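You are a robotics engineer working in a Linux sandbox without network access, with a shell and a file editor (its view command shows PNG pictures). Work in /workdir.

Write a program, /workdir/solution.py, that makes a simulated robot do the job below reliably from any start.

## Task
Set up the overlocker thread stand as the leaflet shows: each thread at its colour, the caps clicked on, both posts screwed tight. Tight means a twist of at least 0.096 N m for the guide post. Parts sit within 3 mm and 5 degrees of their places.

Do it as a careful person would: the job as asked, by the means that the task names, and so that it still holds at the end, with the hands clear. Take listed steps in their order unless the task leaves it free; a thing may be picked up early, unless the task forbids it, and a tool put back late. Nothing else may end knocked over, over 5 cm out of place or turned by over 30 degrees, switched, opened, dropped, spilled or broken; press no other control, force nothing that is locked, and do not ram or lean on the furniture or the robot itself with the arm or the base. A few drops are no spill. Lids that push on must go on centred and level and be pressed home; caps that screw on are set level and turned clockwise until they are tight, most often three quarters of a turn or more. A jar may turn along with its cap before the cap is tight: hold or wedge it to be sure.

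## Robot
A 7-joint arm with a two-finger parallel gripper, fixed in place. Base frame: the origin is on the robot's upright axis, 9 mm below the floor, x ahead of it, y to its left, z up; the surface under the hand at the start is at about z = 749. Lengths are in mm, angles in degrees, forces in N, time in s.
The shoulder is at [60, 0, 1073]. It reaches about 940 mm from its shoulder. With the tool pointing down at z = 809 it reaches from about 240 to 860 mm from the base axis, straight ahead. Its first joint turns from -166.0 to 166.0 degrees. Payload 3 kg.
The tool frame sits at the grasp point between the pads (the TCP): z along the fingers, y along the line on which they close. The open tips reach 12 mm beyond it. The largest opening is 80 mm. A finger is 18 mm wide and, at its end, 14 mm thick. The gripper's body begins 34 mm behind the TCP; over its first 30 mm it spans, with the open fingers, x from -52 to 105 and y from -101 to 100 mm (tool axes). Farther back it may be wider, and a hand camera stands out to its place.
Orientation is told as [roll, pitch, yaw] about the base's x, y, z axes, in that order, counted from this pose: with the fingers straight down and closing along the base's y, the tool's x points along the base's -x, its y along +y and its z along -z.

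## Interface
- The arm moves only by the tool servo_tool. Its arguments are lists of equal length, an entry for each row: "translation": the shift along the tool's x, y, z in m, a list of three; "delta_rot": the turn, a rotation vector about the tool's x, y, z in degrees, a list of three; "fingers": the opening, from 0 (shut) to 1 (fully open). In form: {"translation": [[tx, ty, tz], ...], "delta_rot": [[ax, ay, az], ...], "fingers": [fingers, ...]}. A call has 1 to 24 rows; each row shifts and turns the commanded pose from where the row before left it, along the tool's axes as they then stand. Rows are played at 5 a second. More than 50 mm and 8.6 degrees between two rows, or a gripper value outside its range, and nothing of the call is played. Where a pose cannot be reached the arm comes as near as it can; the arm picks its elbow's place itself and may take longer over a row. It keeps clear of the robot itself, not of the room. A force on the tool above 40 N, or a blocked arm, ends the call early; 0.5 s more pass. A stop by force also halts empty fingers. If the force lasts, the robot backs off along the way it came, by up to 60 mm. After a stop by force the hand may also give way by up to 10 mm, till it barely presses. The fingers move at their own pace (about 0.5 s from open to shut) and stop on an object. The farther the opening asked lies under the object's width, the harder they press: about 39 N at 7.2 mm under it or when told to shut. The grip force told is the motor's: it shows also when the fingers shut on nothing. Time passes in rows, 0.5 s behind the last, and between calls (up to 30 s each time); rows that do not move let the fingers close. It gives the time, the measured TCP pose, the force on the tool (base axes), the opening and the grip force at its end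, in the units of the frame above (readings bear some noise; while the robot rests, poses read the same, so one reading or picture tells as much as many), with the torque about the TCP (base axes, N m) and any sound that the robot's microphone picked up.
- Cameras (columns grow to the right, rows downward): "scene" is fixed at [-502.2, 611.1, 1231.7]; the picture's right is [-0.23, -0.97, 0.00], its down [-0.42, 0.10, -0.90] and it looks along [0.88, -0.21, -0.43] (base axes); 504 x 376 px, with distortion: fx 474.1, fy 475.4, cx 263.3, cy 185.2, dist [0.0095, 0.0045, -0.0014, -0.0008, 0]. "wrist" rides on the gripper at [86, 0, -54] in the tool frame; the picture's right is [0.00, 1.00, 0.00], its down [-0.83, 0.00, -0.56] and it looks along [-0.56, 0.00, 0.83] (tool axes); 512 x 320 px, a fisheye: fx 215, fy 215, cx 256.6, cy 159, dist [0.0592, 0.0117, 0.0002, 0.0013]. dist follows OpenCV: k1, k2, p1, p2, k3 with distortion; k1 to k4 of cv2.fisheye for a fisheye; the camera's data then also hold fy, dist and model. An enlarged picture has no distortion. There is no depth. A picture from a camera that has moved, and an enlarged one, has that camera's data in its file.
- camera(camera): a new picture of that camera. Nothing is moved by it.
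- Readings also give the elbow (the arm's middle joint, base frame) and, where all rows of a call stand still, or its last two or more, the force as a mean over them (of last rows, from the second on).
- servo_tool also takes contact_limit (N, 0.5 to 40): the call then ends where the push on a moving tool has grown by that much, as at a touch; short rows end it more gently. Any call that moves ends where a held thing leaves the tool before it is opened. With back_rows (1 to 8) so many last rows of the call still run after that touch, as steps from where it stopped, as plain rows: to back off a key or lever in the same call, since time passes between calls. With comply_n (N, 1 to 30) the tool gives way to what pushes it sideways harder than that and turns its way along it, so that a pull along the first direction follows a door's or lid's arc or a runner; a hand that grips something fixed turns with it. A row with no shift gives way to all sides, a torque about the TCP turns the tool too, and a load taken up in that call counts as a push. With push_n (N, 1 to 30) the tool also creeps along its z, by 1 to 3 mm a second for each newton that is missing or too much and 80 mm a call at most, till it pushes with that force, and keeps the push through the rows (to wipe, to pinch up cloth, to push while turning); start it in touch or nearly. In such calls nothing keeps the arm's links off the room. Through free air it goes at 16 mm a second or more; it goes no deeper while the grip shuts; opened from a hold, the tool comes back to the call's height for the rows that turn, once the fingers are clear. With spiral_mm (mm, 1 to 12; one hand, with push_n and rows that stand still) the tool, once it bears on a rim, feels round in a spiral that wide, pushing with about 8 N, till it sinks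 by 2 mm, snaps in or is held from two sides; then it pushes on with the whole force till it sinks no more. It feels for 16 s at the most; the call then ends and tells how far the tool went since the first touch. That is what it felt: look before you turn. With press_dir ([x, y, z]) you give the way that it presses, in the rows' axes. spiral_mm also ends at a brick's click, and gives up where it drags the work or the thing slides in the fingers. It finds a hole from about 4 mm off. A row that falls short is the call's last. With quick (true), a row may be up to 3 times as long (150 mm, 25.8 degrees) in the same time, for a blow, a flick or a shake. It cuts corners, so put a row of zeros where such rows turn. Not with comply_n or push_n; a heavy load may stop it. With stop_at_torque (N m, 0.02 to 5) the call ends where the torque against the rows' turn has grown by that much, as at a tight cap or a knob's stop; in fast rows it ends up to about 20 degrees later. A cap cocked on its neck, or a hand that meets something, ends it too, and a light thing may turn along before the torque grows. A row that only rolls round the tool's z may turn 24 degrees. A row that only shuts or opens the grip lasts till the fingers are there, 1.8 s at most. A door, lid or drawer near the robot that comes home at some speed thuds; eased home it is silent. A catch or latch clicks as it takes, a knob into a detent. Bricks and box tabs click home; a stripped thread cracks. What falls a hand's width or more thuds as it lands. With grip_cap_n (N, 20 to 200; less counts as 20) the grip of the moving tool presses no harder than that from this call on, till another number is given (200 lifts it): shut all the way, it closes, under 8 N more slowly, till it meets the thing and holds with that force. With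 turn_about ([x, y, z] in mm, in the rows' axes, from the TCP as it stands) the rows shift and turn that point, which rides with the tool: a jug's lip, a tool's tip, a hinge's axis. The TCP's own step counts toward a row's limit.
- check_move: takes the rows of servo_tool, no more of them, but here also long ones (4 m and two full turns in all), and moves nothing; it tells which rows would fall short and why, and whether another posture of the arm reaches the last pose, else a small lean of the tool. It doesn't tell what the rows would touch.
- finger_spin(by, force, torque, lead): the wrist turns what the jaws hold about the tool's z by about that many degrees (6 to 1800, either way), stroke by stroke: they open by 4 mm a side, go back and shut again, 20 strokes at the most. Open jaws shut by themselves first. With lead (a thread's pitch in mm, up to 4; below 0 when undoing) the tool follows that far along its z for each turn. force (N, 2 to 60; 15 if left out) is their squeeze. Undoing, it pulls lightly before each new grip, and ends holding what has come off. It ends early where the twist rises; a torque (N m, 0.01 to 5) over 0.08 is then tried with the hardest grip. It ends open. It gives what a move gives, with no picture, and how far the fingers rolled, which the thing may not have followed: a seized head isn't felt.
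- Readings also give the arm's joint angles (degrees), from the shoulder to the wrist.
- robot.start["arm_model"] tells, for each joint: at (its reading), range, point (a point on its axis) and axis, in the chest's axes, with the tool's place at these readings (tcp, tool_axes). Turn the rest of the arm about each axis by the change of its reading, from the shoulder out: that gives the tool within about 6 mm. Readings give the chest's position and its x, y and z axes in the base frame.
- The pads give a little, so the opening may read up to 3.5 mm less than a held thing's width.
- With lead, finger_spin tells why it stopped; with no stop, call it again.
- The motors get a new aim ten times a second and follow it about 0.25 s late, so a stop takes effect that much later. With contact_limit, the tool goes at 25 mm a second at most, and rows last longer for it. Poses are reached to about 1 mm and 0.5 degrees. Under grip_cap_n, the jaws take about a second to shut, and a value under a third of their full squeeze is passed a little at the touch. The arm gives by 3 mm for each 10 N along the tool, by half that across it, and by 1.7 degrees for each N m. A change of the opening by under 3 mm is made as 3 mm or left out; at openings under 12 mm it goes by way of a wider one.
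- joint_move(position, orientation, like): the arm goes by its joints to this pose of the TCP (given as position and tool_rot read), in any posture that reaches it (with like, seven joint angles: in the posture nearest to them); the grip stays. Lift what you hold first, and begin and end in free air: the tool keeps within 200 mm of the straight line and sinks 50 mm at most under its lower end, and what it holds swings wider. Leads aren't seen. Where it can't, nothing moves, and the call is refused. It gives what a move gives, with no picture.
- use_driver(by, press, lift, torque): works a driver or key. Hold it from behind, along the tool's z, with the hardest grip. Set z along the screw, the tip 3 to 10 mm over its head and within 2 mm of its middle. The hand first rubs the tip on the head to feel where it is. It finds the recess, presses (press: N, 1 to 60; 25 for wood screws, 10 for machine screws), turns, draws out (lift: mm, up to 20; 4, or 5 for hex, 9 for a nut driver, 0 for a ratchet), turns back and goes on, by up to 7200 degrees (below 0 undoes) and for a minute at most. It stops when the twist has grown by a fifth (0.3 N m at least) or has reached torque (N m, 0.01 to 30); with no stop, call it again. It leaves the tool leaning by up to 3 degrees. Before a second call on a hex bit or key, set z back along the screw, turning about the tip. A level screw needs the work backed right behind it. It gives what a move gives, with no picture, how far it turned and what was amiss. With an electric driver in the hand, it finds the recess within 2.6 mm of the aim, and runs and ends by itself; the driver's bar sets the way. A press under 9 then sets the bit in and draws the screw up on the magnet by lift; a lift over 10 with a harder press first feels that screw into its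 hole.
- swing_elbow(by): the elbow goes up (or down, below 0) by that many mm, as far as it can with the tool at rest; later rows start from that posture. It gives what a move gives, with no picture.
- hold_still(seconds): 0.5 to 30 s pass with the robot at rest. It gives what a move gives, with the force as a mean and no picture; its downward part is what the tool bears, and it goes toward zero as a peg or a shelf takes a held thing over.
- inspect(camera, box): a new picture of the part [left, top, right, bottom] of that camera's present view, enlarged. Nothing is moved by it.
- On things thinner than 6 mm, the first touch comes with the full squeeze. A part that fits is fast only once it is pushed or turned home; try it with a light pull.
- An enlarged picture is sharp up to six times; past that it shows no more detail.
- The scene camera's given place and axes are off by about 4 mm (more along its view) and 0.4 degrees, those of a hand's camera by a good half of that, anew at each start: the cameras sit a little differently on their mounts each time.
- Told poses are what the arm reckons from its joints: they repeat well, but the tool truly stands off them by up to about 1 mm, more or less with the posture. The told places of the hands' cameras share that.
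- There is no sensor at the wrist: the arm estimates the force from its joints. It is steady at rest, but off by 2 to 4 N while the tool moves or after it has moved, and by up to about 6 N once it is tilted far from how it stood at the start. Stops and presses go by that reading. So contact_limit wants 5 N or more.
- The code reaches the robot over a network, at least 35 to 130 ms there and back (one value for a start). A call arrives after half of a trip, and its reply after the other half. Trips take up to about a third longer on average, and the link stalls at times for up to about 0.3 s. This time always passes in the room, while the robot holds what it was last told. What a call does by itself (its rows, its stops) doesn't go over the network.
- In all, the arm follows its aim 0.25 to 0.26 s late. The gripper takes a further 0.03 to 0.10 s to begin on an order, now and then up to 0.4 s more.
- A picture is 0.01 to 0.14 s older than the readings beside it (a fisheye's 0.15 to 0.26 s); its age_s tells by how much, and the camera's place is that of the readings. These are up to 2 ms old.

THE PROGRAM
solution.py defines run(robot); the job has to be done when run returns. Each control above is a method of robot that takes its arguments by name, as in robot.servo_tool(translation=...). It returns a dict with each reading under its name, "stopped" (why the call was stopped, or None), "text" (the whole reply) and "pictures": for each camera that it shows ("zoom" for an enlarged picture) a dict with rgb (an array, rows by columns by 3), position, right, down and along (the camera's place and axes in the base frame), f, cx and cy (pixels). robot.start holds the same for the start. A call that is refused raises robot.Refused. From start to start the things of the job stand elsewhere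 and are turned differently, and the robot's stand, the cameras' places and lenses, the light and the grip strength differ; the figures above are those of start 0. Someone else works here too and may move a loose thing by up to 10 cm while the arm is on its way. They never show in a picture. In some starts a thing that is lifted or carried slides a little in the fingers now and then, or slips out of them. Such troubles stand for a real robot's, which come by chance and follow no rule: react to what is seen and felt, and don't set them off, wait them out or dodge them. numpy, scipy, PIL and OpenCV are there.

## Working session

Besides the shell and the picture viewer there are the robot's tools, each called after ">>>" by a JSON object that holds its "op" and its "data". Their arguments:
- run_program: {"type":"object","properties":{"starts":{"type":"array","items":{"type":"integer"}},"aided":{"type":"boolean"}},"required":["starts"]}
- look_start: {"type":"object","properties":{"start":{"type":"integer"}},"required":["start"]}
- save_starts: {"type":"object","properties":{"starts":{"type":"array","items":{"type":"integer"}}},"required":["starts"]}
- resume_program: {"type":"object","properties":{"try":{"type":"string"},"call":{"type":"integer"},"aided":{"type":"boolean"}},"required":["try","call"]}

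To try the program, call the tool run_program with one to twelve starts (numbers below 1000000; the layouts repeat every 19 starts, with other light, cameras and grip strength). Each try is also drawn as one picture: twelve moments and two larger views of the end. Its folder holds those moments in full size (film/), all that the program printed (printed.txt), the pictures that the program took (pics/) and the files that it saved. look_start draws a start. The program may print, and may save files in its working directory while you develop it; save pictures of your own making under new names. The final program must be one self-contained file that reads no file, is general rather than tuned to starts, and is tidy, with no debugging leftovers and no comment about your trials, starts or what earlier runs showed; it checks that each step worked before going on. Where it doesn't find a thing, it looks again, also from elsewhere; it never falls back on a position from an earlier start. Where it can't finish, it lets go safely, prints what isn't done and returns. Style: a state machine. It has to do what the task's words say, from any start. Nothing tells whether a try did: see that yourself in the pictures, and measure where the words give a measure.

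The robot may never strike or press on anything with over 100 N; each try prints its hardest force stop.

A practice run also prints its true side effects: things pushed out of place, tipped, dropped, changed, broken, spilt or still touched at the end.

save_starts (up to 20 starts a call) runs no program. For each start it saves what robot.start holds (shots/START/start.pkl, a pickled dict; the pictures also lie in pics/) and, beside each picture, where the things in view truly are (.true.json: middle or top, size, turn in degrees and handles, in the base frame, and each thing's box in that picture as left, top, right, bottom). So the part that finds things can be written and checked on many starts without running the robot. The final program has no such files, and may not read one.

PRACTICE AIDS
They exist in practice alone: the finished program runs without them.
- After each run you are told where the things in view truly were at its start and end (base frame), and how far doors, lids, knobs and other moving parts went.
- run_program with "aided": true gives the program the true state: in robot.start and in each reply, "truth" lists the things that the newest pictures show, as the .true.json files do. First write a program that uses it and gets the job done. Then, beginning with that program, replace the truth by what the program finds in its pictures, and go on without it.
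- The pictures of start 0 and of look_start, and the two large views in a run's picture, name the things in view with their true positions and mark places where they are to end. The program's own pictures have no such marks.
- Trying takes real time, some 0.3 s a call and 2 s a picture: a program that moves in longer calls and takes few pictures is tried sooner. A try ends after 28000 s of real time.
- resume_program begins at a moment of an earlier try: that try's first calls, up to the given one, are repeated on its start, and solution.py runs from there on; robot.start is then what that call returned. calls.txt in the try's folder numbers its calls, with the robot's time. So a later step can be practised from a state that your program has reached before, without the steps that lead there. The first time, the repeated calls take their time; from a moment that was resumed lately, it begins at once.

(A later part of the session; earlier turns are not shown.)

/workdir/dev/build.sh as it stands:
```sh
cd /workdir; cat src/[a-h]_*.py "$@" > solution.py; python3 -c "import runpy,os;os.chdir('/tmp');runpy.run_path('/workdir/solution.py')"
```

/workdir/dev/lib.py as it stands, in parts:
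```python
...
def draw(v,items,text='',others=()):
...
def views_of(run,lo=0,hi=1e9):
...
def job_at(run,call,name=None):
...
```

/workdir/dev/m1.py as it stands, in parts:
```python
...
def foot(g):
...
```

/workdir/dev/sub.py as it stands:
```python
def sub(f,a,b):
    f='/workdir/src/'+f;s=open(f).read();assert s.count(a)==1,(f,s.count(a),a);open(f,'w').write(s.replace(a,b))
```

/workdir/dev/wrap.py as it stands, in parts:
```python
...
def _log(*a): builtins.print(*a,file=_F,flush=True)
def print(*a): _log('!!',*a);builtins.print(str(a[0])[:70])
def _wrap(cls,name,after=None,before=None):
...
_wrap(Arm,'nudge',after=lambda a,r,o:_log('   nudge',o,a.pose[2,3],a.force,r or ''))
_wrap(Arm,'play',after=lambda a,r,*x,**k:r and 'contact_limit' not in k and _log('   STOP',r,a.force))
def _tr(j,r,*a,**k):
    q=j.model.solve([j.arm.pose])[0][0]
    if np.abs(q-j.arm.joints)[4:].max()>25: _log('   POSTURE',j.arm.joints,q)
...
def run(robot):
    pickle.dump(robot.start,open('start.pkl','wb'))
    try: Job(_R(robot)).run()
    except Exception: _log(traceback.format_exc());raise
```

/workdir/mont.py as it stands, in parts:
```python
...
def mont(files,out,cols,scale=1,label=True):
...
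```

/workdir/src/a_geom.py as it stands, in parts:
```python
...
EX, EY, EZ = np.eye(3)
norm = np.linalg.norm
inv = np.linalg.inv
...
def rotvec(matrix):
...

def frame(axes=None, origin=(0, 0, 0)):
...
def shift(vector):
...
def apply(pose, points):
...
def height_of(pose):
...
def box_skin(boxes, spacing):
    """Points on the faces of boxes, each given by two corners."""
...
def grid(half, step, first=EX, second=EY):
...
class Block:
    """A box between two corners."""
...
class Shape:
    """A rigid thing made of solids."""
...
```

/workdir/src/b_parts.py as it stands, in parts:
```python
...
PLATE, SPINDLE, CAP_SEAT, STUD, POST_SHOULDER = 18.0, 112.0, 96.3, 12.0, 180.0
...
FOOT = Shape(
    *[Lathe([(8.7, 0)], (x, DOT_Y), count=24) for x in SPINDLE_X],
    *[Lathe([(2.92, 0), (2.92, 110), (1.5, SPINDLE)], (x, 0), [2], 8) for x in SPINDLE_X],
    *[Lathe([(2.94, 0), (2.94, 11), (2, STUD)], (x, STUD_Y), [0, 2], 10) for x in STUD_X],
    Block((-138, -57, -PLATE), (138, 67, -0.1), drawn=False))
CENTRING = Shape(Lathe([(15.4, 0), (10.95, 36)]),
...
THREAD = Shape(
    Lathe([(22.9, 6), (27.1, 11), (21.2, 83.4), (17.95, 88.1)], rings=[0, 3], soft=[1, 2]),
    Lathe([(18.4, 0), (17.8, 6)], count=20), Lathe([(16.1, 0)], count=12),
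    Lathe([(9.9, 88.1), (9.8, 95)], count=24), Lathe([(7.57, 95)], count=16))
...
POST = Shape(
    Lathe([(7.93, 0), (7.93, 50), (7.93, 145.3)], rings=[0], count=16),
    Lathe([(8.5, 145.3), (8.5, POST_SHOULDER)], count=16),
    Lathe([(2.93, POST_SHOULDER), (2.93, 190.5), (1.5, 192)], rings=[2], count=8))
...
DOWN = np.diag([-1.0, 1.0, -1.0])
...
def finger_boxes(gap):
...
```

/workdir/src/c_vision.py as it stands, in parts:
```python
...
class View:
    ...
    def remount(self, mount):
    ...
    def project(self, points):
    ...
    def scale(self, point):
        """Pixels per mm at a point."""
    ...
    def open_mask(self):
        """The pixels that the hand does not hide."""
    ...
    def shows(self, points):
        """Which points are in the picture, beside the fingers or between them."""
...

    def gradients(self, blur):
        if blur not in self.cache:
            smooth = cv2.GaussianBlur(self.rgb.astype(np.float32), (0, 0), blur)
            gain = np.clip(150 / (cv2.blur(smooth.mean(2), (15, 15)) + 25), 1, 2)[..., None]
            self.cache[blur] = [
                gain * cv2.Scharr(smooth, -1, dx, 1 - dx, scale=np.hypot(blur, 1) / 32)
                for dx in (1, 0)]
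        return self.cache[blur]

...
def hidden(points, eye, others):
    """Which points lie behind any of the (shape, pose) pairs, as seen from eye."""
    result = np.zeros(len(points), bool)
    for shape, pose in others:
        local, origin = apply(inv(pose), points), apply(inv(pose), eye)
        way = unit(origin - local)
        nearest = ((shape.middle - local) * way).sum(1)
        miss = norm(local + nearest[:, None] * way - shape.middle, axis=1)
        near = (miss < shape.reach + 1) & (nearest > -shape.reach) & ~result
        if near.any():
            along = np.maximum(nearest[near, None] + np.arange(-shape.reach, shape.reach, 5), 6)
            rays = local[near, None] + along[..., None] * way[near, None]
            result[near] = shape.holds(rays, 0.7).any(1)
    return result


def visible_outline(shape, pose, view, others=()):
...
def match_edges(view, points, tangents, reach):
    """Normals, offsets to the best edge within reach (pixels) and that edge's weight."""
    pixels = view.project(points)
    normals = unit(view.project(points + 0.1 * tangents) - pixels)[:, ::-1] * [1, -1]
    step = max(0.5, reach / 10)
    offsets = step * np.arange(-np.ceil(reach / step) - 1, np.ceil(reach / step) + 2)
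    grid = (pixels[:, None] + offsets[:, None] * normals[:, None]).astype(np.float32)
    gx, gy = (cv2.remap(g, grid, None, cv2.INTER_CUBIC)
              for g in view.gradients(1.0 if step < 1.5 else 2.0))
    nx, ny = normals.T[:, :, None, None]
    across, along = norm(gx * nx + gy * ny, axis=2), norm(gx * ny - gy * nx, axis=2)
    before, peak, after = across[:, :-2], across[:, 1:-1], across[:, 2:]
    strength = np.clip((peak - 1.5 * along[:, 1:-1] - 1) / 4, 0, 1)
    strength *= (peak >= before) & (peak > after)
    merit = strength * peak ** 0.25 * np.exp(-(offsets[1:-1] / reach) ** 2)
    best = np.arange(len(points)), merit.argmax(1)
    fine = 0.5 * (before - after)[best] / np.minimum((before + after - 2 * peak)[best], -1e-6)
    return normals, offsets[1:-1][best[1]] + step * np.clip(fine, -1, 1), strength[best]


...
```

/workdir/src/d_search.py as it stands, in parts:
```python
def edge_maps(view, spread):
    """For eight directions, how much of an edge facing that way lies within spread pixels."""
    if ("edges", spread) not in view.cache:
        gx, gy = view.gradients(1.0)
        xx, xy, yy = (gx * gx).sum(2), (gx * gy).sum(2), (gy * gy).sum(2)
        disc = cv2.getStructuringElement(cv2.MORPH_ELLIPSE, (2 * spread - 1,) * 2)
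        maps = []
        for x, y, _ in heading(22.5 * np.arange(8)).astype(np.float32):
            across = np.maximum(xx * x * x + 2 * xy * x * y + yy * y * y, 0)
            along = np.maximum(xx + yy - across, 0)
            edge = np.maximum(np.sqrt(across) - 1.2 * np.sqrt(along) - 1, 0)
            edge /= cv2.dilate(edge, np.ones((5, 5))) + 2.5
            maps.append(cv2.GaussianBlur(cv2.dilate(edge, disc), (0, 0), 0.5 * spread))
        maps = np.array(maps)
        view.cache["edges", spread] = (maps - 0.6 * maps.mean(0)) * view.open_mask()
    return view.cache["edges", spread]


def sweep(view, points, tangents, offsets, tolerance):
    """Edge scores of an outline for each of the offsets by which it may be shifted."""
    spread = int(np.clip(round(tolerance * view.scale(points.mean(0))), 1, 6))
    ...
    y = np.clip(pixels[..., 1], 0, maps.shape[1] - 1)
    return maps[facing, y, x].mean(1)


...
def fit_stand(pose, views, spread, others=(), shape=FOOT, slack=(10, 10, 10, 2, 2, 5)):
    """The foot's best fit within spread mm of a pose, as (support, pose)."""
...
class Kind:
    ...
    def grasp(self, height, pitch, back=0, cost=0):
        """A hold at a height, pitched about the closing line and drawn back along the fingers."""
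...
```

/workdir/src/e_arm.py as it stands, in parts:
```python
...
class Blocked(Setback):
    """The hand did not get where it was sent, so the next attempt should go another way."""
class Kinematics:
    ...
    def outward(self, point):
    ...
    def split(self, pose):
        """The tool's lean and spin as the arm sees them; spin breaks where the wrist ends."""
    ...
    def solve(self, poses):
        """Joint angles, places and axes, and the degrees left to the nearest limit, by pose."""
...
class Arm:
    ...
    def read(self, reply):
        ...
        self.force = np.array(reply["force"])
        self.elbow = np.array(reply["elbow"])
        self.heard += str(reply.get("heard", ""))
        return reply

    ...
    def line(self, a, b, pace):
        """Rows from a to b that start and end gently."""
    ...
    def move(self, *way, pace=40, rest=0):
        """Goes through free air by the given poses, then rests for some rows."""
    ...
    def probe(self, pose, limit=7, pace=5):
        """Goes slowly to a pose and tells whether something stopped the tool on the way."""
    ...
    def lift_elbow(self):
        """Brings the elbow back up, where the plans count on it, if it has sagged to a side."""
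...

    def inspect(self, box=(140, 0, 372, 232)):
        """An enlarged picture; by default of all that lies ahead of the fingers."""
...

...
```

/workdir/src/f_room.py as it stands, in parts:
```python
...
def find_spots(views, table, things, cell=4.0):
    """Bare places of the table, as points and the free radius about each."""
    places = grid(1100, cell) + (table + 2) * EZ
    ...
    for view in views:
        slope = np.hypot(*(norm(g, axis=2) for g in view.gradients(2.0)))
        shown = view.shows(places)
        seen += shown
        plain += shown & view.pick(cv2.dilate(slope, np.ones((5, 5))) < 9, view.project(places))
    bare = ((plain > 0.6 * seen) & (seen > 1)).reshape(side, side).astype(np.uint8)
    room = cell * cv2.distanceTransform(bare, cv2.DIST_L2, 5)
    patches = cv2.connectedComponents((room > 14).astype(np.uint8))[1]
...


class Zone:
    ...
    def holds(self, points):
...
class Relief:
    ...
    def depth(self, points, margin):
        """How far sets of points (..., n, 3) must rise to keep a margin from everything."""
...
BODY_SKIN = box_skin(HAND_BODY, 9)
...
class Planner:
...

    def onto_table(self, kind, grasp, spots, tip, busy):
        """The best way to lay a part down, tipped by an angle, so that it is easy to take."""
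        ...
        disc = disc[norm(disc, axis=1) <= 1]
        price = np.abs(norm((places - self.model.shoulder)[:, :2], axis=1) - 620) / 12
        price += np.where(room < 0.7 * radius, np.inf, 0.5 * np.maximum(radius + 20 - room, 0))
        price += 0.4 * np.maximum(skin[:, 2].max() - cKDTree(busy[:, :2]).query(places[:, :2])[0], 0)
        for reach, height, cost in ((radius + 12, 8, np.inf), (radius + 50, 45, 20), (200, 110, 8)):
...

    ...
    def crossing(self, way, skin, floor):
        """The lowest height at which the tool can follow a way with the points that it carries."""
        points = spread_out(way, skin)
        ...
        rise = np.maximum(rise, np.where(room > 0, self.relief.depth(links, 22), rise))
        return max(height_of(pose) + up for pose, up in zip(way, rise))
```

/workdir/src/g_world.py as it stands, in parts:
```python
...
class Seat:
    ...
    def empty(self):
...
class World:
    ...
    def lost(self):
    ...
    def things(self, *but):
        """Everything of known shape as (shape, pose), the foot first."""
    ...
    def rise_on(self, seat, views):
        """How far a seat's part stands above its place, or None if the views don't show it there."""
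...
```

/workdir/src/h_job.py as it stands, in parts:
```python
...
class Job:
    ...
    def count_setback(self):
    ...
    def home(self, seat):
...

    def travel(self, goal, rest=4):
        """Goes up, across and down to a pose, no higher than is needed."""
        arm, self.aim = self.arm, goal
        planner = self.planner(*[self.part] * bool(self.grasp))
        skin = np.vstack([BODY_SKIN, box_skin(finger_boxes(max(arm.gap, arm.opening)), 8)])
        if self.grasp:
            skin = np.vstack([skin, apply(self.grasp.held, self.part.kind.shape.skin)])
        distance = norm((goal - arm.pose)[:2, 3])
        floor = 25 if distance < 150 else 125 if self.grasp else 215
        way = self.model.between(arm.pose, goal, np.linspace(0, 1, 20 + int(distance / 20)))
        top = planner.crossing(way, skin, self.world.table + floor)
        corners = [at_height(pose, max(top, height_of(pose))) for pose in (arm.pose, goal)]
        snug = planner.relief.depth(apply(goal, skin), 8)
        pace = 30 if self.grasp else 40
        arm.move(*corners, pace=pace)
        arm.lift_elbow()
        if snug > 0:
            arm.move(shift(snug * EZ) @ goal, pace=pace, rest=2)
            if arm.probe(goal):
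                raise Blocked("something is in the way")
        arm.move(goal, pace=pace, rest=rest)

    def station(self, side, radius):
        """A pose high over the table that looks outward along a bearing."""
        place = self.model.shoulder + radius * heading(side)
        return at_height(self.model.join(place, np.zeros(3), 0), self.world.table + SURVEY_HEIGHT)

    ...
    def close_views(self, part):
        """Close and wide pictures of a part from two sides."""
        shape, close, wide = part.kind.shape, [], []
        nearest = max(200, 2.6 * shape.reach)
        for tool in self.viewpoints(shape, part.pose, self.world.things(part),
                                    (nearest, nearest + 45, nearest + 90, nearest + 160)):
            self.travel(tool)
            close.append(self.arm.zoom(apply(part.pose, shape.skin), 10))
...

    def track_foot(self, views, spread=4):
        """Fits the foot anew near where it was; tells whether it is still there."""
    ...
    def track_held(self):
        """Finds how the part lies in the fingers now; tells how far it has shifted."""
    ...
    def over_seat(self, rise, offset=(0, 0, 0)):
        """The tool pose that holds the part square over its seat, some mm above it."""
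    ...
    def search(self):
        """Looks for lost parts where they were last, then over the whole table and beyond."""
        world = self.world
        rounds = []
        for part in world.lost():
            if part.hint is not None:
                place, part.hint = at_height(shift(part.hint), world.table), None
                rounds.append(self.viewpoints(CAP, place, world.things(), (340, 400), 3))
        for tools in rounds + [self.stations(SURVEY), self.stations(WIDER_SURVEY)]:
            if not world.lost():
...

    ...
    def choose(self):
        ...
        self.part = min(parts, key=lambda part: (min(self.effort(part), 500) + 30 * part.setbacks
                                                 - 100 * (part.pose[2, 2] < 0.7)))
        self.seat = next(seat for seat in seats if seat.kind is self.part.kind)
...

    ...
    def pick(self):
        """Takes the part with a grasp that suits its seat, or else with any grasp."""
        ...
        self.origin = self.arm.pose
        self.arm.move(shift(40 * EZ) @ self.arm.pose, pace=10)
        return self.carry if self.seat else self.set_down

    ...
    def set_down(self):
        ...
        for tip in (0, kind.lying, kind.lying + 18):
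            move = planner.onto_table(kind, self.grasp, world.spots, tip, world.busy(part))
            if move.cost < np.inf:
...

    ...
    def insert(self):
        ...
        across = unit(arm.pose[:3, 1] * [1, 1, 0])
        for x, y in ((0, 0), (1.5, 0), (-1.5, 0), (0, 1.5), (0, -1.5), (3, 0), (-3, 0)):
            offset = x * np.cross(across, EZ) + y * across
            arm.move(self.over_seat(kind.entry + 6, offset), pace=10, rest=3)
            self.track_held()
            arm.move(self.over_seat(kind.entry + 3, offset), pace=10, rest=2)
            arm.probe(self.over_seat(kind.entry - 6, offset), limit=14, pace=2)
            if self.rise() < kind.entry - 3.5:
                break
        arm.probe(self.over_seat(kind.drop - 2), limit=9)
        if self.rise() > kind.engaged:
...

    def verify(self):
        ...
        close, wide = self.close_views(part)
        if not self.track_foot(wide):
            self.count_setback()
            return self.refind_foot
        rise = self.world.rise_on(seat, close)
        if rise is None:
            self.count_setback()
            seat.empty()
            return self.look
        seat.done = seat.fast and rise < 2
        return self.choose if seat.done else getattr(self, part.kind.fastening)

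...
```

View /workdir/runs/016_start46/film.png

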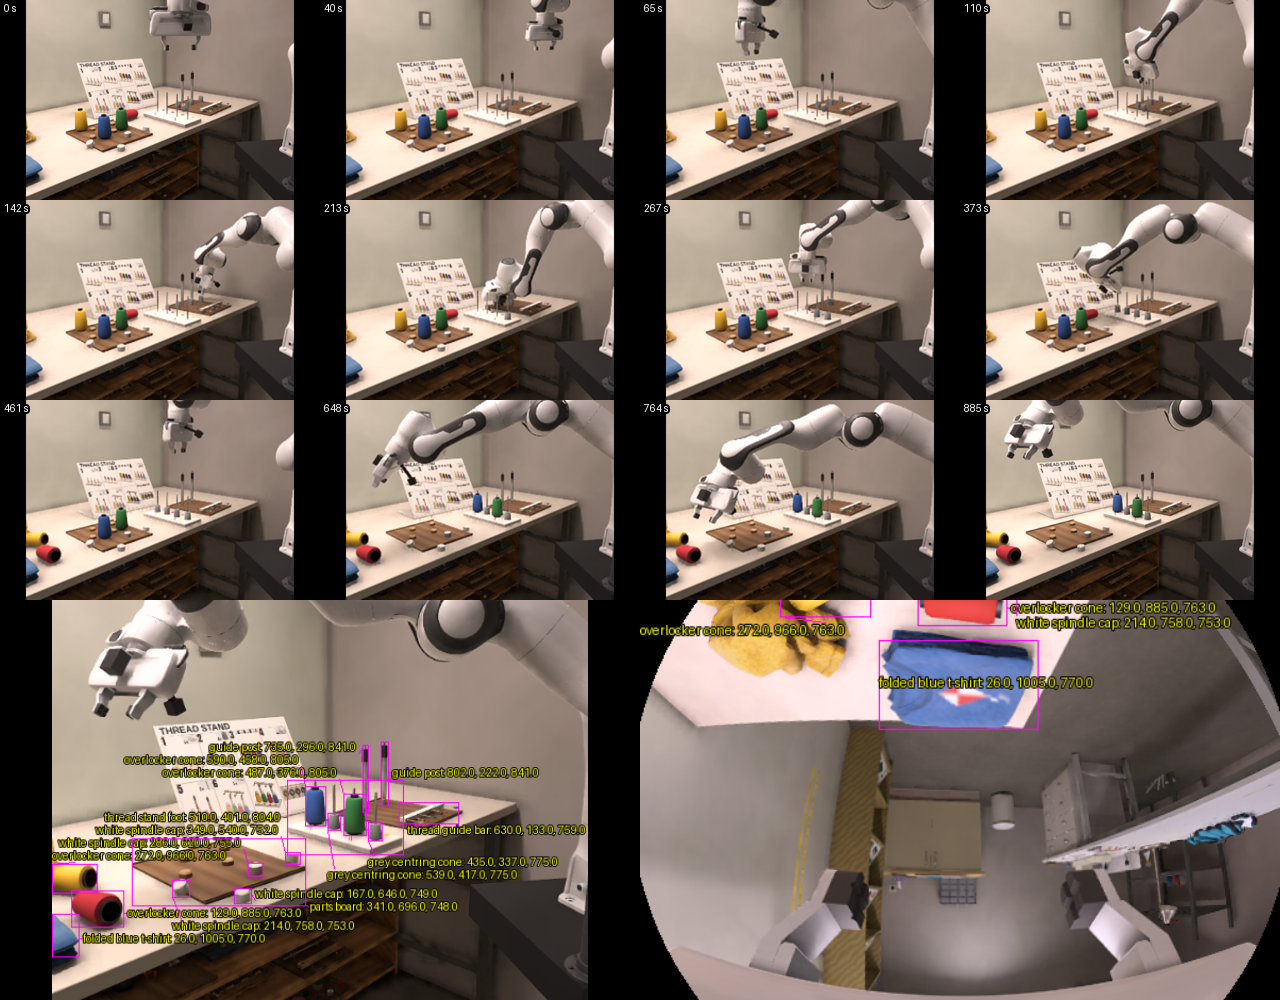

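```bash
cd /workdir && cat > dev/t10.py <<'E'
exec(open('/workdir/dev/lib.py').read())
run='016_start25';V=views_of(run,737,835);ims=[]
for n,c,name in ((741,741,'refind_foot'),(755,755,'insert'),(757,755,'insert'),(791,791,'insert'),(793,791,'insert'),(824,824,'refind_foot')):
    j=job_at(run,c,name);w=j.world;v=V[n]
    im=draw(v,[(FOOT,w.foot)]+([(POST,v.tool@j.grasp.held)] if j.grasp else []),str(n),w.things(j.part)[1:])
    if n in(757,793):
        u=v.project(j.home(j.seat)[:3,3]+10*EZ);im=cv2.resize(cv2.getRectSubPix(im,(110,110),tuple(u)),None,fx=4.5,fy=4.5,interpolation=cv2.INTER_CUBIC)
        print((v.tool@j.grasp.held-j.home(j.seat))[:3,3])
    ims.append(im)
mont(ims,'/tmp/m.png',3,1)
E
python3 dev/t10.py; for f in runs/01[56]*/trace.txt; do awk '/^INSERT/{if(n>2)print FILENAME,l,n;l=$0;n=0;i=1;next} /^[A-Z]/{i=0} i&&/probe/{n++}' $f; done
```

```text
[ 0.8   0.29 17.48]
[-0.42  0.72 17.81]
runs/015_start23/trace.txt INSERT c566 t875 r1000 cap 11  4
runs/016_start20/trace.txt INSERT c683 t1291 r1820 guide post 13  4
runs/016_start25/trace.txt INSERT c755 t1465 r2010 guide post 13  9
runs/016_start40/trace.txt INSERT c817 t1551 r2034 guide post 13  3
```

View /tmp/m.png

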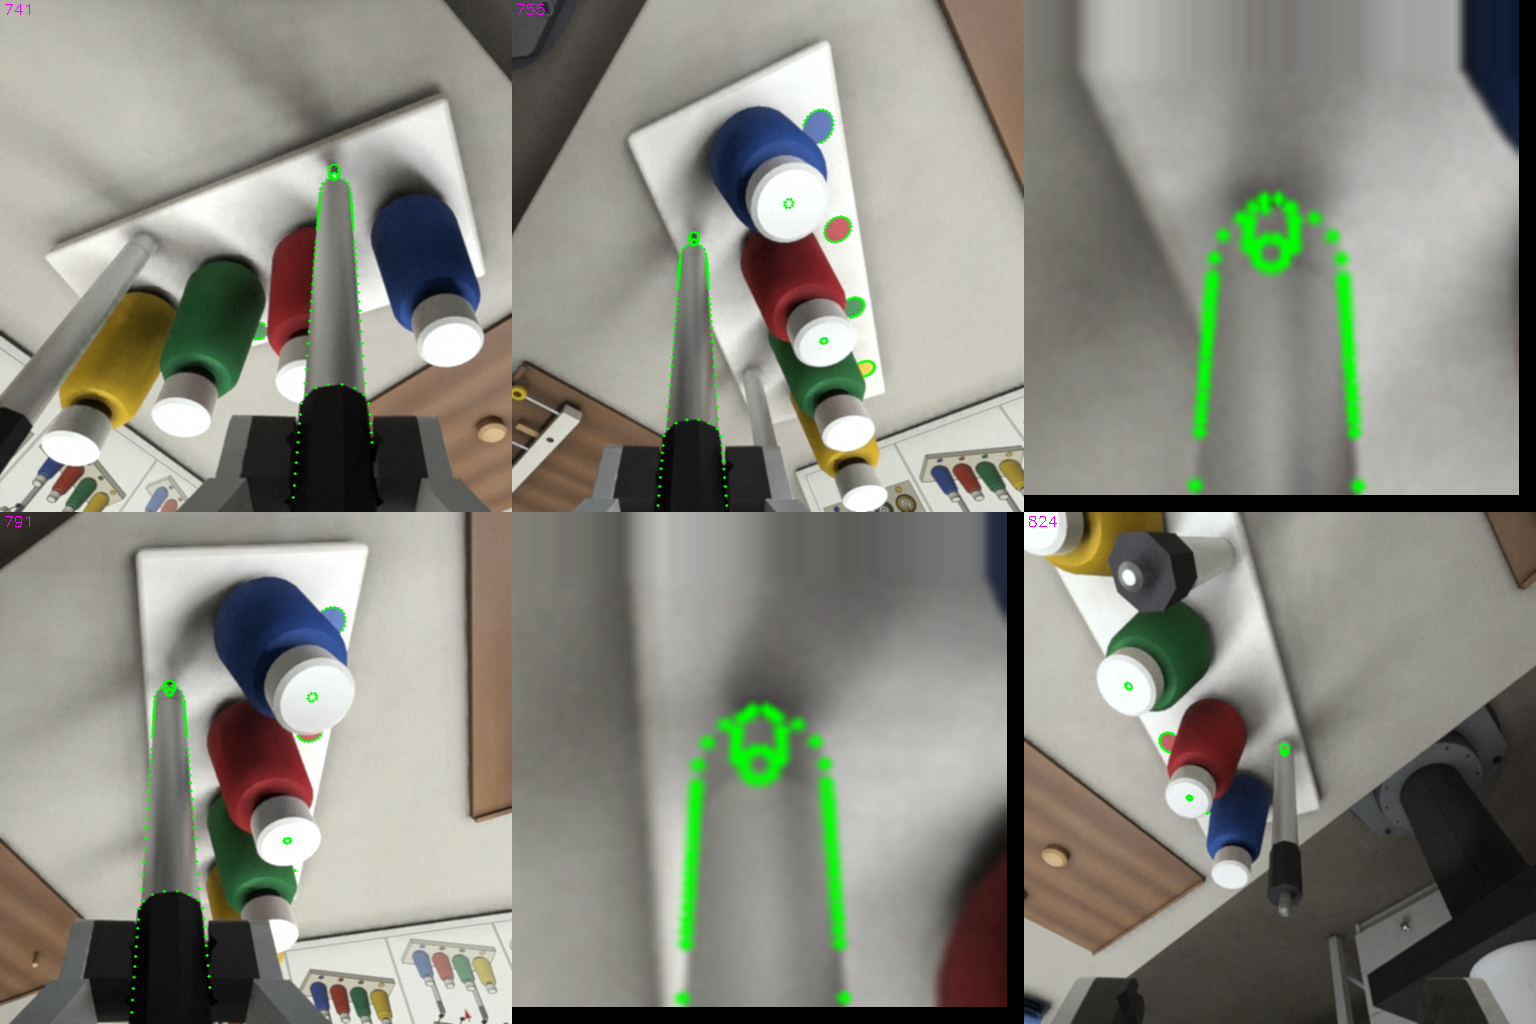

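```bash
cd /workdir && cat > dev/t10.py <<'E'
exec(open('/workdir/dev/lib.py').read())
run='016_start25';V=views_of(run,737,795);ims=[];print(list(V))
H={c:job_at(run,c,name).grasp.held for c,name in((741,'refind_foot'),(755,'insert'),(791,'insert'))}
for n in list(V)[:7]+[790,791,793]:
    v=V[n];p=v.tool@H[741 if n<753 else 755 if n<785 else 791];u=v.project(p[:3,3]);k=9/v.scale(p[:3,3])
    im=cv2.warpAffine(v.rgb[:,:,::-1].copy(),np.array([[k,0,150-k*u[0]],[0,k,170-k*u[1]]]),(300,380),flags=cv2.INTER_CUBIC)
    for q in (v.project(visible_outline(POST,p,v)[0])-u)*k+(150,170): cv2.circle(im,tuple(q.astype(int)),1,(0,255,0),-1)
    cv2.putText(im,f'{n} {v.scale(p[:3,3]):.1f}',(3,14),0,0.5,(255,0,255),1);ims.append(im)
mont(ims,'/tmp/m.png',5,1)
E
python3 dev/t10.py
```

```text
[740, 741, 744, 747, 750, 754, 755, 757, 761, 765, 769, 773, 777, 781, 790, 791, 793]
```

View /tmp/m.png

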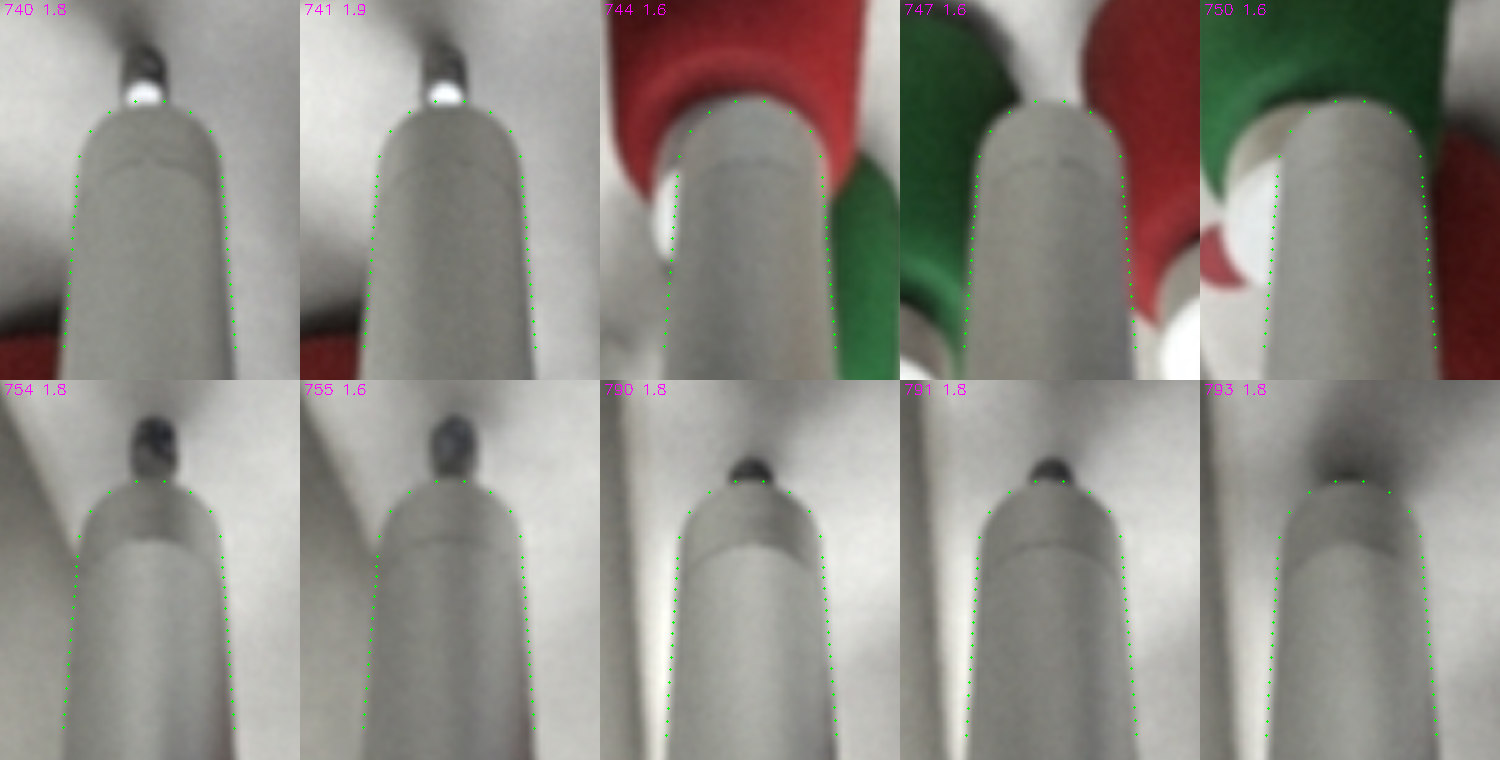

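```bash
cd /workdir && grep -A16 "^PRESS.*cap 11" runs/016_start20/trace.txt | cut -c1-170; grep -B12 "over 40\|force on\|above 40" runs/016_start25/trace.txt | cut -c1-130|head -30; grep -B4 -A3 "fell short" runs/016_start40/trace.txt | cut -c1-170; grep -h -B3 "fingers met" runs/016*/trace.txt | grep "grasp\|probe" | cut -c1-120; grep -c "^SET_DOWN" runs/01[56]*/trace.txt
```

```text
   POSTURE [-138.9  -41.6  145.4   88.6   35.3   55.4  -71.9] [ 13.6  35.9   0.1  90.2   8.2  49.4 -57.4]
   elbow [-108.8  -47.6  117.1] [-129.1  -32.   145.7] 1.7s 1.1
PICK c200 t326 r868 centring cone 3 
   grasp [765.1 220.5 737.7] t0.2 cost 100 pitch 45 w 26.4 (array([  4.8, -44.9,   0. ]), np.float64(186.1957321160661))
!! pick: the arm fell short
RECOVER c202 t335 r874 centring cone 3 
CHOOSE c205 t340 r876 centring cone 3 
LOOK c205 t340 r877 centring cone 3 
   grasp [-47.  539.8 741.9] t0.1 cost 4 pitch 0 w 27.8 (array([ 0.1, -0.1,  0. ]), np.float64(34.90107477761936))
   probe True left [ 0.1 -0.2  9.9] F [ 0.6 -2.3  0.9]
   grasp [759.2 237.9 745.5] t0.5 cost 4 pitch 0 w 27.8 (array([0.5, 0. , 0. ]), np.float64(-88.2726589820915))
   probe True left [1.4 0.2 8.2] F [-1.1 -0.2 -0.5]
   grasp [759.2 237.9 745.8] t0.1 cost 4 pitch 0 w 27.8 (array([-0.1,  0.1,  0. ]), np.float64(32.48228751502967))
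   probe True left [ 0.6 -0.6 10.5] F [-0.6  0.6 -0.2]
runs/015_start0/trace.txt:0
runs/015_start23/trace.txt:1
runs/015_start29/trace.txt:4
runs/015_start3/trace.txt:3
runs/016_start20/trace.txt:2
runs/016_start24/trace.txt:0
runs/016_start25/trace.txt:2
runs/016_start40/trace.txt:3
runs/016_start46/trace.txt:1
runs/016_start48/trace.txt:0
runs/016_start53/trace.txt:0
runs/016_start55/trace.txt:0
```

```bash
cd /workdir && grep -h -B4 -A1 "heard snap" runs/016_start2[05]/trace.txt | grep -v "nudge\|^--\|PRESS\|elbow" | cut -c1-120 | head -30; grep -h "POSTURE" runs/016*/trace.txt | cut -c1-130 | head -12; cat > dev/t10.py <<'E'
exec(open('/workdir/dev/lib.py').read())
ims=[]
for run in ('016_start20','016_start25','015_start3'):
    L=open(f'/workdir/runs/{run}/trace.txt').read().split('\n')
    for i,l in enumerate(L):
        if 'fingers met' in l:
            c=int(L[i+1].split()[1][1:]);v=list(views_of(run,c-5,c).values())[-1];ims.append(v.rgb[:,:,::-1])
mont(ims,'/tmp/m.png',4,0.6)
E
python3 dev/t10.py
```

```text
   heard snap
   heard snap
   probe True left [0.3 0.3 5.8] F [ 0.2 -1.1  0.1]
   heard snap
   foot s0.84 [ 0.2 -0.5 -0.1] -0.09
INSERT c608 t1051 r1540 cap 11 
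   held s0.97 moved 0.6 [-0.4  0.1 13.6] [ -0.3   0.1 -57.3] 27.6
   probe False left [-0.1  0.1  0.7] F [ 0.6 -1.4  1.6]
   heard snap
   probe True left [-0.1  0.3  2. ] F [ 0.5 -0.2 -1.3]
   heard snap
   heard snap
   heard snap
   heard snap
   POSTURE [   2.4   64.5   30.7   62.8   -6.3   78.9 -131.8] [  20.3   60.1    0.3   62.3   20.6   80.7 -143.4]
   POSTURE [  6.9  27.5  13.7 119.9   4.4  -2.3 -15. ] [ 20.5  27.1   4.2 116.6  42.3   0.5 -46.2]
   POSTURE [ 41.8  60.  -26.1  70.6 -10.   28.2  58.5] [ 24.9  57.   -1.2  68.3 -42.5  34.1  73.8]
   POSTURE [-120.4  -30.8  143.1  114.9   32.4   35.6  -28.3] [ 23.6  24.7   0.  116.5   1.6  30.7  -8.1]
   POSTURE [-127.5  -35.9  143.5  107.1   34.1   39.3  -27.9] [ 18.6  29.3   0.  108.8   1.9  33.9  -7.8]
   POSTURE [-132.7  -49.8  147.5   95.4   35.1   45.5  -48.9] [ 18.9  43.3  -0.   97.1  -0.1  39.6 -28.6]
   POSTURE [-124.9  -60.1  146.9   82.5   -0.4   33.7 -104. ] [ 30.3  53.9  -1.1  80.2 -41.9  40.7 -82.7]
   POSTURE [-138.9  -41.6  145.4   88.6   35.3   55.4  -71.9] [ 13.6  35.9   0.1  90.2   8.2  49.4 -57.4]
   POSTURE [-142.2  -32.7  130.7  109.3   30.5   52.6   55.6] [ -7.   22.3  -0.  110.7  -0.5  47.3  75.4]
   POSTURE [-138.2  -64.2  138.5   72.8   59.6   65.1 -116.9] [  14.3   54.5    0.4   76.    18.9   50.9 -101.3]
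   POSTURE [-88.9 -67.4 140.7  53.9  61.5  62.6 -77.4] [ 71.5  60.4   0.5  56.8  22.   51.6 -66.4]
   POSTURE [-80.4 -58.7 151.6  68.3  12.6  41.   38.9] [ 81.1  54.7  -0.5  68.  -20.5  42.   54.4]
```

View /tmp/m.png

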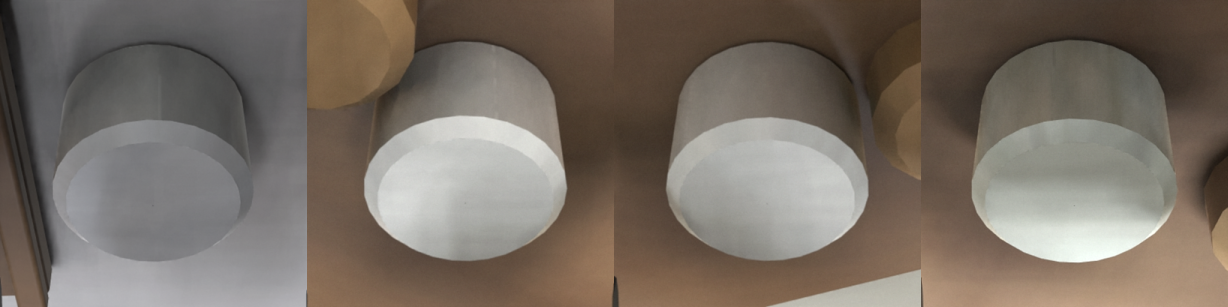

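```bash
cd /workdir && python3 - <<'E'
exec(open('dev/sub.py').read())
# memory
sub('c_vision.py','''    def gradients(self, blur):
''','''    def gradients(self, blur):
        """The colour gradients along x and y, in steps of GRAIN."""
''')
sub('c_vision.py','''            self.cache[blur] = [
                gain * cv2.Scharr(smooth, -1, dx, 1 - dx, scale=np.hypot(blur, 1) / 32)
                for dx in (1, 0)]
''','''            gain *= np.hypot(blur, 1) / 32 / GRAIN
            self.cache[blur] = [np.int16(gain * cv2.Scharr(smooth, -1, dx, 1 - dx)) for dx in (1, 0)]
''')
sub('c_vision.py','''pictures


class View''','''pictures

GRAIN = np.float32(1 / 64)      # large maps are kept as small integers, in steps of this size


class View''')
sub('c_vision.py','gx, gy = (cv2.remap(g, grid, None, cv2.INTER_CUBIC)','gx, gy = (GRAIN * cv2.remap(g, samples, None, cv2.INTER_CUBIC)')
sub('c_vision.py','    grid = (pixels[:, None]','    samples = (pixels[:, None]')
sub('d_search.py','gx, gy = view.gradients(1.0)','gx, gy = GRAIN * np.array(view.gradients(1.0))')
sub('d_search.py','= (maps - 0.6 * maps.mean(0)) * view.open_mask()','= np.int8((maps - 0.6 * maps.mean(0)) * view.open_mask() / GRAIN)')
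sub('d_search.py','return maps[facing, y, x].mean(1)','return GRAIN * maps[facing, y, x].mean(1)')
sub('f_room.py','''        slope = np.hypot(*(norm(g, axis=2) for g in view.gradients(2.0)))
        shown = view.shows(places)
        seen += shown
        plain += shown & view.pick(cv2.dilate(slope, np.ones((5, 5))) < 9, view.project(places))
    bare = ((plain > 0.6 * seen) & (seen > 1)).reshape(side, side).astype(np.uint8)
''','''        slope = GRAIN * np.hypot(*(norm(g, axis=2) for g in view.gradients(2.0)))
        for shape, pose in things:
            skin = apply(pose, shape.skin)
            if shape is THREAD and abs(pose[2, 2]) < 0.5 and view.shows(skin).any():
                wider = (skin[::5, None] + grid(6, 6)).reshape(-1, 3)
                cv2.fillConvexPoly(slope, cv2.convexHull(np.int32(view.project(wider))), 0)
        shown = view.shows(places)
        seen += shown
        plain += shown & view.pick(cv2.dilate(slope, np.ones((5, 5))) < 9, view.project(places))
        view.cache.clear()
    bare = ((plain > 0.6 * seen) & (seen > 1)).reshape(side, side).astype(np.uint8)
''')
sub('f_room.py','"""Bare places of the table, as points and the free radius about each."""','"""Bare places of the table, those under lying threads too, and the free radius about each."""')
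sub('c_vision.py','''            result[near] = shape.holds(rays, 0.7).any(1)
''','''            result[near] = shape.holds(rays, 0.7).any(1) | shape.holds(local[near], -1.5)
''')
# shoulder
sub('e_arm.py','''        self.elbow = np.array(reply["elbow"])
''','''        self.elbow = np.array(reply["elbow"])
        self.wound = abs(reply["joint angles"][2]) > 75
''')
sub('e_arm.py','''    def inspect(self''','''    def unwind(self):
        """Turns the shoulder's joints back to the posture that the plans count on."""
        turned = Rotation.from_matrix(self.pose[:3, :3] @ DOWN).as_euler("xyz", degrees=True)
        with contextlib.suppress(self.robot.Refused):
            self.read(self.robot.joint_move(
                position=self.pose[:3, 3].tolist(), orientation=turned.tolist(),
                like=self.model.solve([self.pose])[0][0].tolist()))

    def inspect(self''')
sub('h_job.py','''        world = self.world
        if world.lost():
            return self.search
''','''        world = self.world
        if self.arm.wound:
            self.travel(shift(40 * EZ) @ self.station(self.model.outward(world.foot[:3, 3]), 480))
            self.arm.unwind()
        if world.lost():
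            return self.search
''')
sub('h_job.py','- 100 * (part.pose[2, 2] < 0.7)))','+ 100 * (part.pose[2, 2] < 0.7)))')
# low carry
s=open('src/h_job.py').read();a=s.index('    def travel(');b=s.index('    def station(')
sub('h_job.py',s[a:b],'''    def travel(self, goal, rest=4):
        """Goes over whatever lies between to a pose; a held part is carried slowly and low."""
        arm, self.aim = self.arm, goal
        planner = self.planner(*[self.part] * bool(self.grasp))
        skin = np.vstack([BODY_SKIN, box_skin(finger_boxes(max(arm.gap, arm.opening)), 8)])
        way = [arm.pose] + arm.line(arm.pose, goal, 16)
        if self.grasp:
            skin, pace = np.vstack([skin, apply(self.grasp.held, self.part.kind.shape.skin)]), 26
            heights = planner.crossing(way, skin, self.world.table + 32)
            steps = np.arange(len(way))
            heights = (heights - 20 * np.abs(steps - steps[:, None])).max(1)
        else:
            floor, pace = 25 if norm((goal - arm.pose)[:2, 3]) < 150 else 215, 40
            top = planner.crossing(way, skin, self.world.table + floor).max()
            way = arm.pose, goal
            heights = [max(top, height_of(pose)) for pose in way]
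        arm.move(*map(at_height, way, heights), pace=pace)
        arm.lift_elbow()
        snug = planner.relief.depth(apply(goal, skin), 8)
        if snug > 0:
            arm.move(shift(snug * EZ) @ goal, pace=pace, rest=2)
            if arm.probe(goal):
                raise Blocked("something is in the way")
        arm.move(goal, pace=pace, rest=rest)

''')
sub('f_room.py','The lowest height at which the tool can follow a way with the points that it carries.','The lowest heights at which the tool can follow a way with the points that it carries.')
sub('f_room.py','return max(height_of(pose) + up for pose, up in zip(way, rise))','return np.array(way)[:, 2, 3] + rise')
sub('h_job.py','self.arm.move(shift(40 * EZ) @ self.arm.pose, pace=10)','self.arm.move(shift(30 * EZ) @ self.arm.pose, pace=10)')
sub('f_room.py','def onto_table(self, kind, grasp, spots, tip, busy):','def onto_table(self, kind, pose, grasp, spots, tip, busy):')
sub('f_room.py',''' - 620) / 12
''',''' - 620) / 12
        price += norm((places - pose[:3, 3])[:, :2], axis=1) / 15
''')
sub('h_job.py','planner.onto_table(kind, self.grasp,','planner.onto_table(kind, part.pose, self.grasp,')
# insertion
sub('h_job.py','''((0, 0), (1.5, 0), (-1.5, 0), (0, 1.5), (0, -1.5), (3, 0), (-3, 0)):''','''((0, 0), (0, 0), (1, 0), (-1, 0), (0, 1), (0, -1), (2.2, 0), (-2.2, 0)):''')
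sub('h_job.py','''            arm.move(self.over_seat(kind.entry + 6, offset), pace=10, rest=3)
            self.track_held()
            arm.move(self.over_seat(kind.entry + 3, offset), pace=10, rest=2)
            arm.probe(self.over_seat(kind.entry - 6, offset), limit=14, pace=2)
            if self.rise() < kind.entry - 3.5:
                break
''','''            arm.move(self.over_seat(kind.entry + 12, offset), pace=10, rest=3)
            self.track_held()
            arm.move(self.over_seat(kind.entry + 3, offset), pace=10, rest=2)
            arm.probe(self.over_seat(kind.entry - 6, offset), limit=14, pace=2)
            if self.rise() < kind.entry - 3.5:
                break
        else:
            raise Blocked(f"the {kind.name} does not find its pin")
''')
sub('h_job.py','''        if not self.track_foot(wide):
            self.count_setback()
            return self.refind_foot
        rise = self.world.rise_on(seat, close)
        if rise is None:
            self.count_setback()
            seat.empty()
            return self.look
''','''        tracked = self.track_foot(wide)
        rise = self.world.rise_on(seat, close)
        if rise is None:
            self.count_setback()
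            if not tracked and part.setbacks % 3:
                return self.refind_foot
            seat.empty()
            return self.look
''')
s=open('dev/wrap.py').read()
s=s.replace("r and 'contact_limit' not in k and _log('   STOP',r,a.force))","r and ('contact_limit' not in k or '40' in r) and _log('   STOP',r,a.force))")
s=s.replace("def _tr(","_wrap(Job,'rise',after=lambda j,r:r>j.part.kind.entry-6.8 and _log('   tip',apply(inv(frame(j.arm.pose)),(j.arm.pose@j.grasp.held-j.home(j.seat)@shift(r*EZ))[:3,3])[:2],round(r-j.part.kind.entry,1),j.part.kind.name))\n_wrap(Arm,'unwind',before=lambda a:_log('   UNWIND',a.joints),after=lambda a,r:_log('   unwound',a.joints))\ndef _tr(")
s=s.replace("    except Exception: _log(traceback.format_exc());raise","    except Exception: _log(traceback.format_exc());raise\n    import resource;_log('rss',resource.getrusage(resource.RUSAGE_SELF).ru_maxrss//1024,'cpu',time.process_time())")
open('dev/wrap.py','w').write(s)
E
cat > dev/t11.py <<'E'
exec(open('/workdir/dev/lib.py').read())
D=[]
for run in ('016_start25','015_start3','016_start40','016_start46'):
    j=job_at(run,20)
    for v in list(views_of(run,3,17).values()):
        v.remount(j.arm.mount);s,p=fit_stand(j.world.foot,[v],4)
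        if s>.7:D.append((p,v))
def score(x):
    sh=Shape(Block(x[:3],x[3:]));t=[]
    for p,v in D:
        pts,tg,_=visible_outline(sh,p,v);sc=v.scale(p[:3,3])
        _,m,s=match_edges(v,pts,tg,1.5*sc);t.append((np.minimum(2*s,1)*np.exp(-(m/sc/0.6)**2)).mean())
    return np.mean(t)
x=np.array([-138,-57,-18,138,67,-.1])
for it in range(3):
    for i in range(6): x=max([x+np.eye(6)[i]*d for d in np.array([-2,-1,-.5,0,.5,1,2])/(2*it+1)],key=score)
    print(x,score(x))
F2=Shape(*FOOT.solids[:-1],Block(x[:3],x[3:]));B=Shape(Block(x[:3],x[3:]))
for sh in (F2,B):
    E=[]
    for p,v in D:
        s,q=fit_stand(p,[v],4,shape=sh,slack=(3,3,.3,.01,.01,1));E.append([s,*(inv(p)@q)[:3,3],rotvec(inv(p)@q)[2]])
    print(np.mean(E,0),np.std(E,0),np.abs(E).max(0))
E
OMP_NUM_THREADS=1 python3 dev/t11.py
```

```text
[-136.   -56.   -17.   136.    66.    -1.1] 0.5747682643263683
[-136.33  -56.    -17.33  136.67   66.     -1.27] 0.6506474583342892
[-136.53  -56.1   -17.43  136.87   66.1    -1.67] 0.6836005453152315
[ 0.91 -0.05  0.04  0.17  0.  ] [0.04 0.21 0.09 0.24 0.02] [0.97 0.69 0.3  0.81 0.07]
[0.91 0.07 0.08 0.26 0.  ] [0.08 0.81 0.24 0.3  0.04] [1.   2.28 0.58 0.98 0.13]
```

```bash
cd /workdir && python3 - <<'E'
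exec(open('dev/sub.py').read())
sub('b_parts.py','Block((-138, -57, -PLATE), (138, 67, -0.1), drawn=False))','Block((-136.7, -56.1, -17.4), (136.7, 66.1, -1.5)))')
s=open('dev/wrap.py').read()
s=s.replace("apply(inv(frame(j.arm.pose)),(j.arm.pose@j.grasp.held-j.home(j.seat)@shift(r*EZ))[:3,3])[:2]","((j.arm.pose@j.grasp.held-j.home(j.seat)@shift(r*EZ))[:3,3]@j.arm.pose[:3,:3])[:2]")
s=s.replace("builtins.print(str(a[0])[:70])","a[0][0].isupper() and builtins.print(str(a[0])[:70])")
open('dev/wrap.py','w').write(s)
E
cat > dev/sum.sh <<'E'
for f in /workdir/runs/$1*/trace.txt; do echo "== $(basename $(dirname $f)) stage $(grep -c ^SET_DOWN $f) search $(grep -c ^SEARCH $f) refind $(grep -c ^REFIND $f) unwind $(grep -c UNWIND $f) $(grep ^rss $f | cut -c1-18)"; grep -n "^!! [a-z]\|STOP\|Error" $f | cut -c1-${2:-110}; done
E
sh dev/build.sh dev/wrap.py
```

```text
(no output)
```

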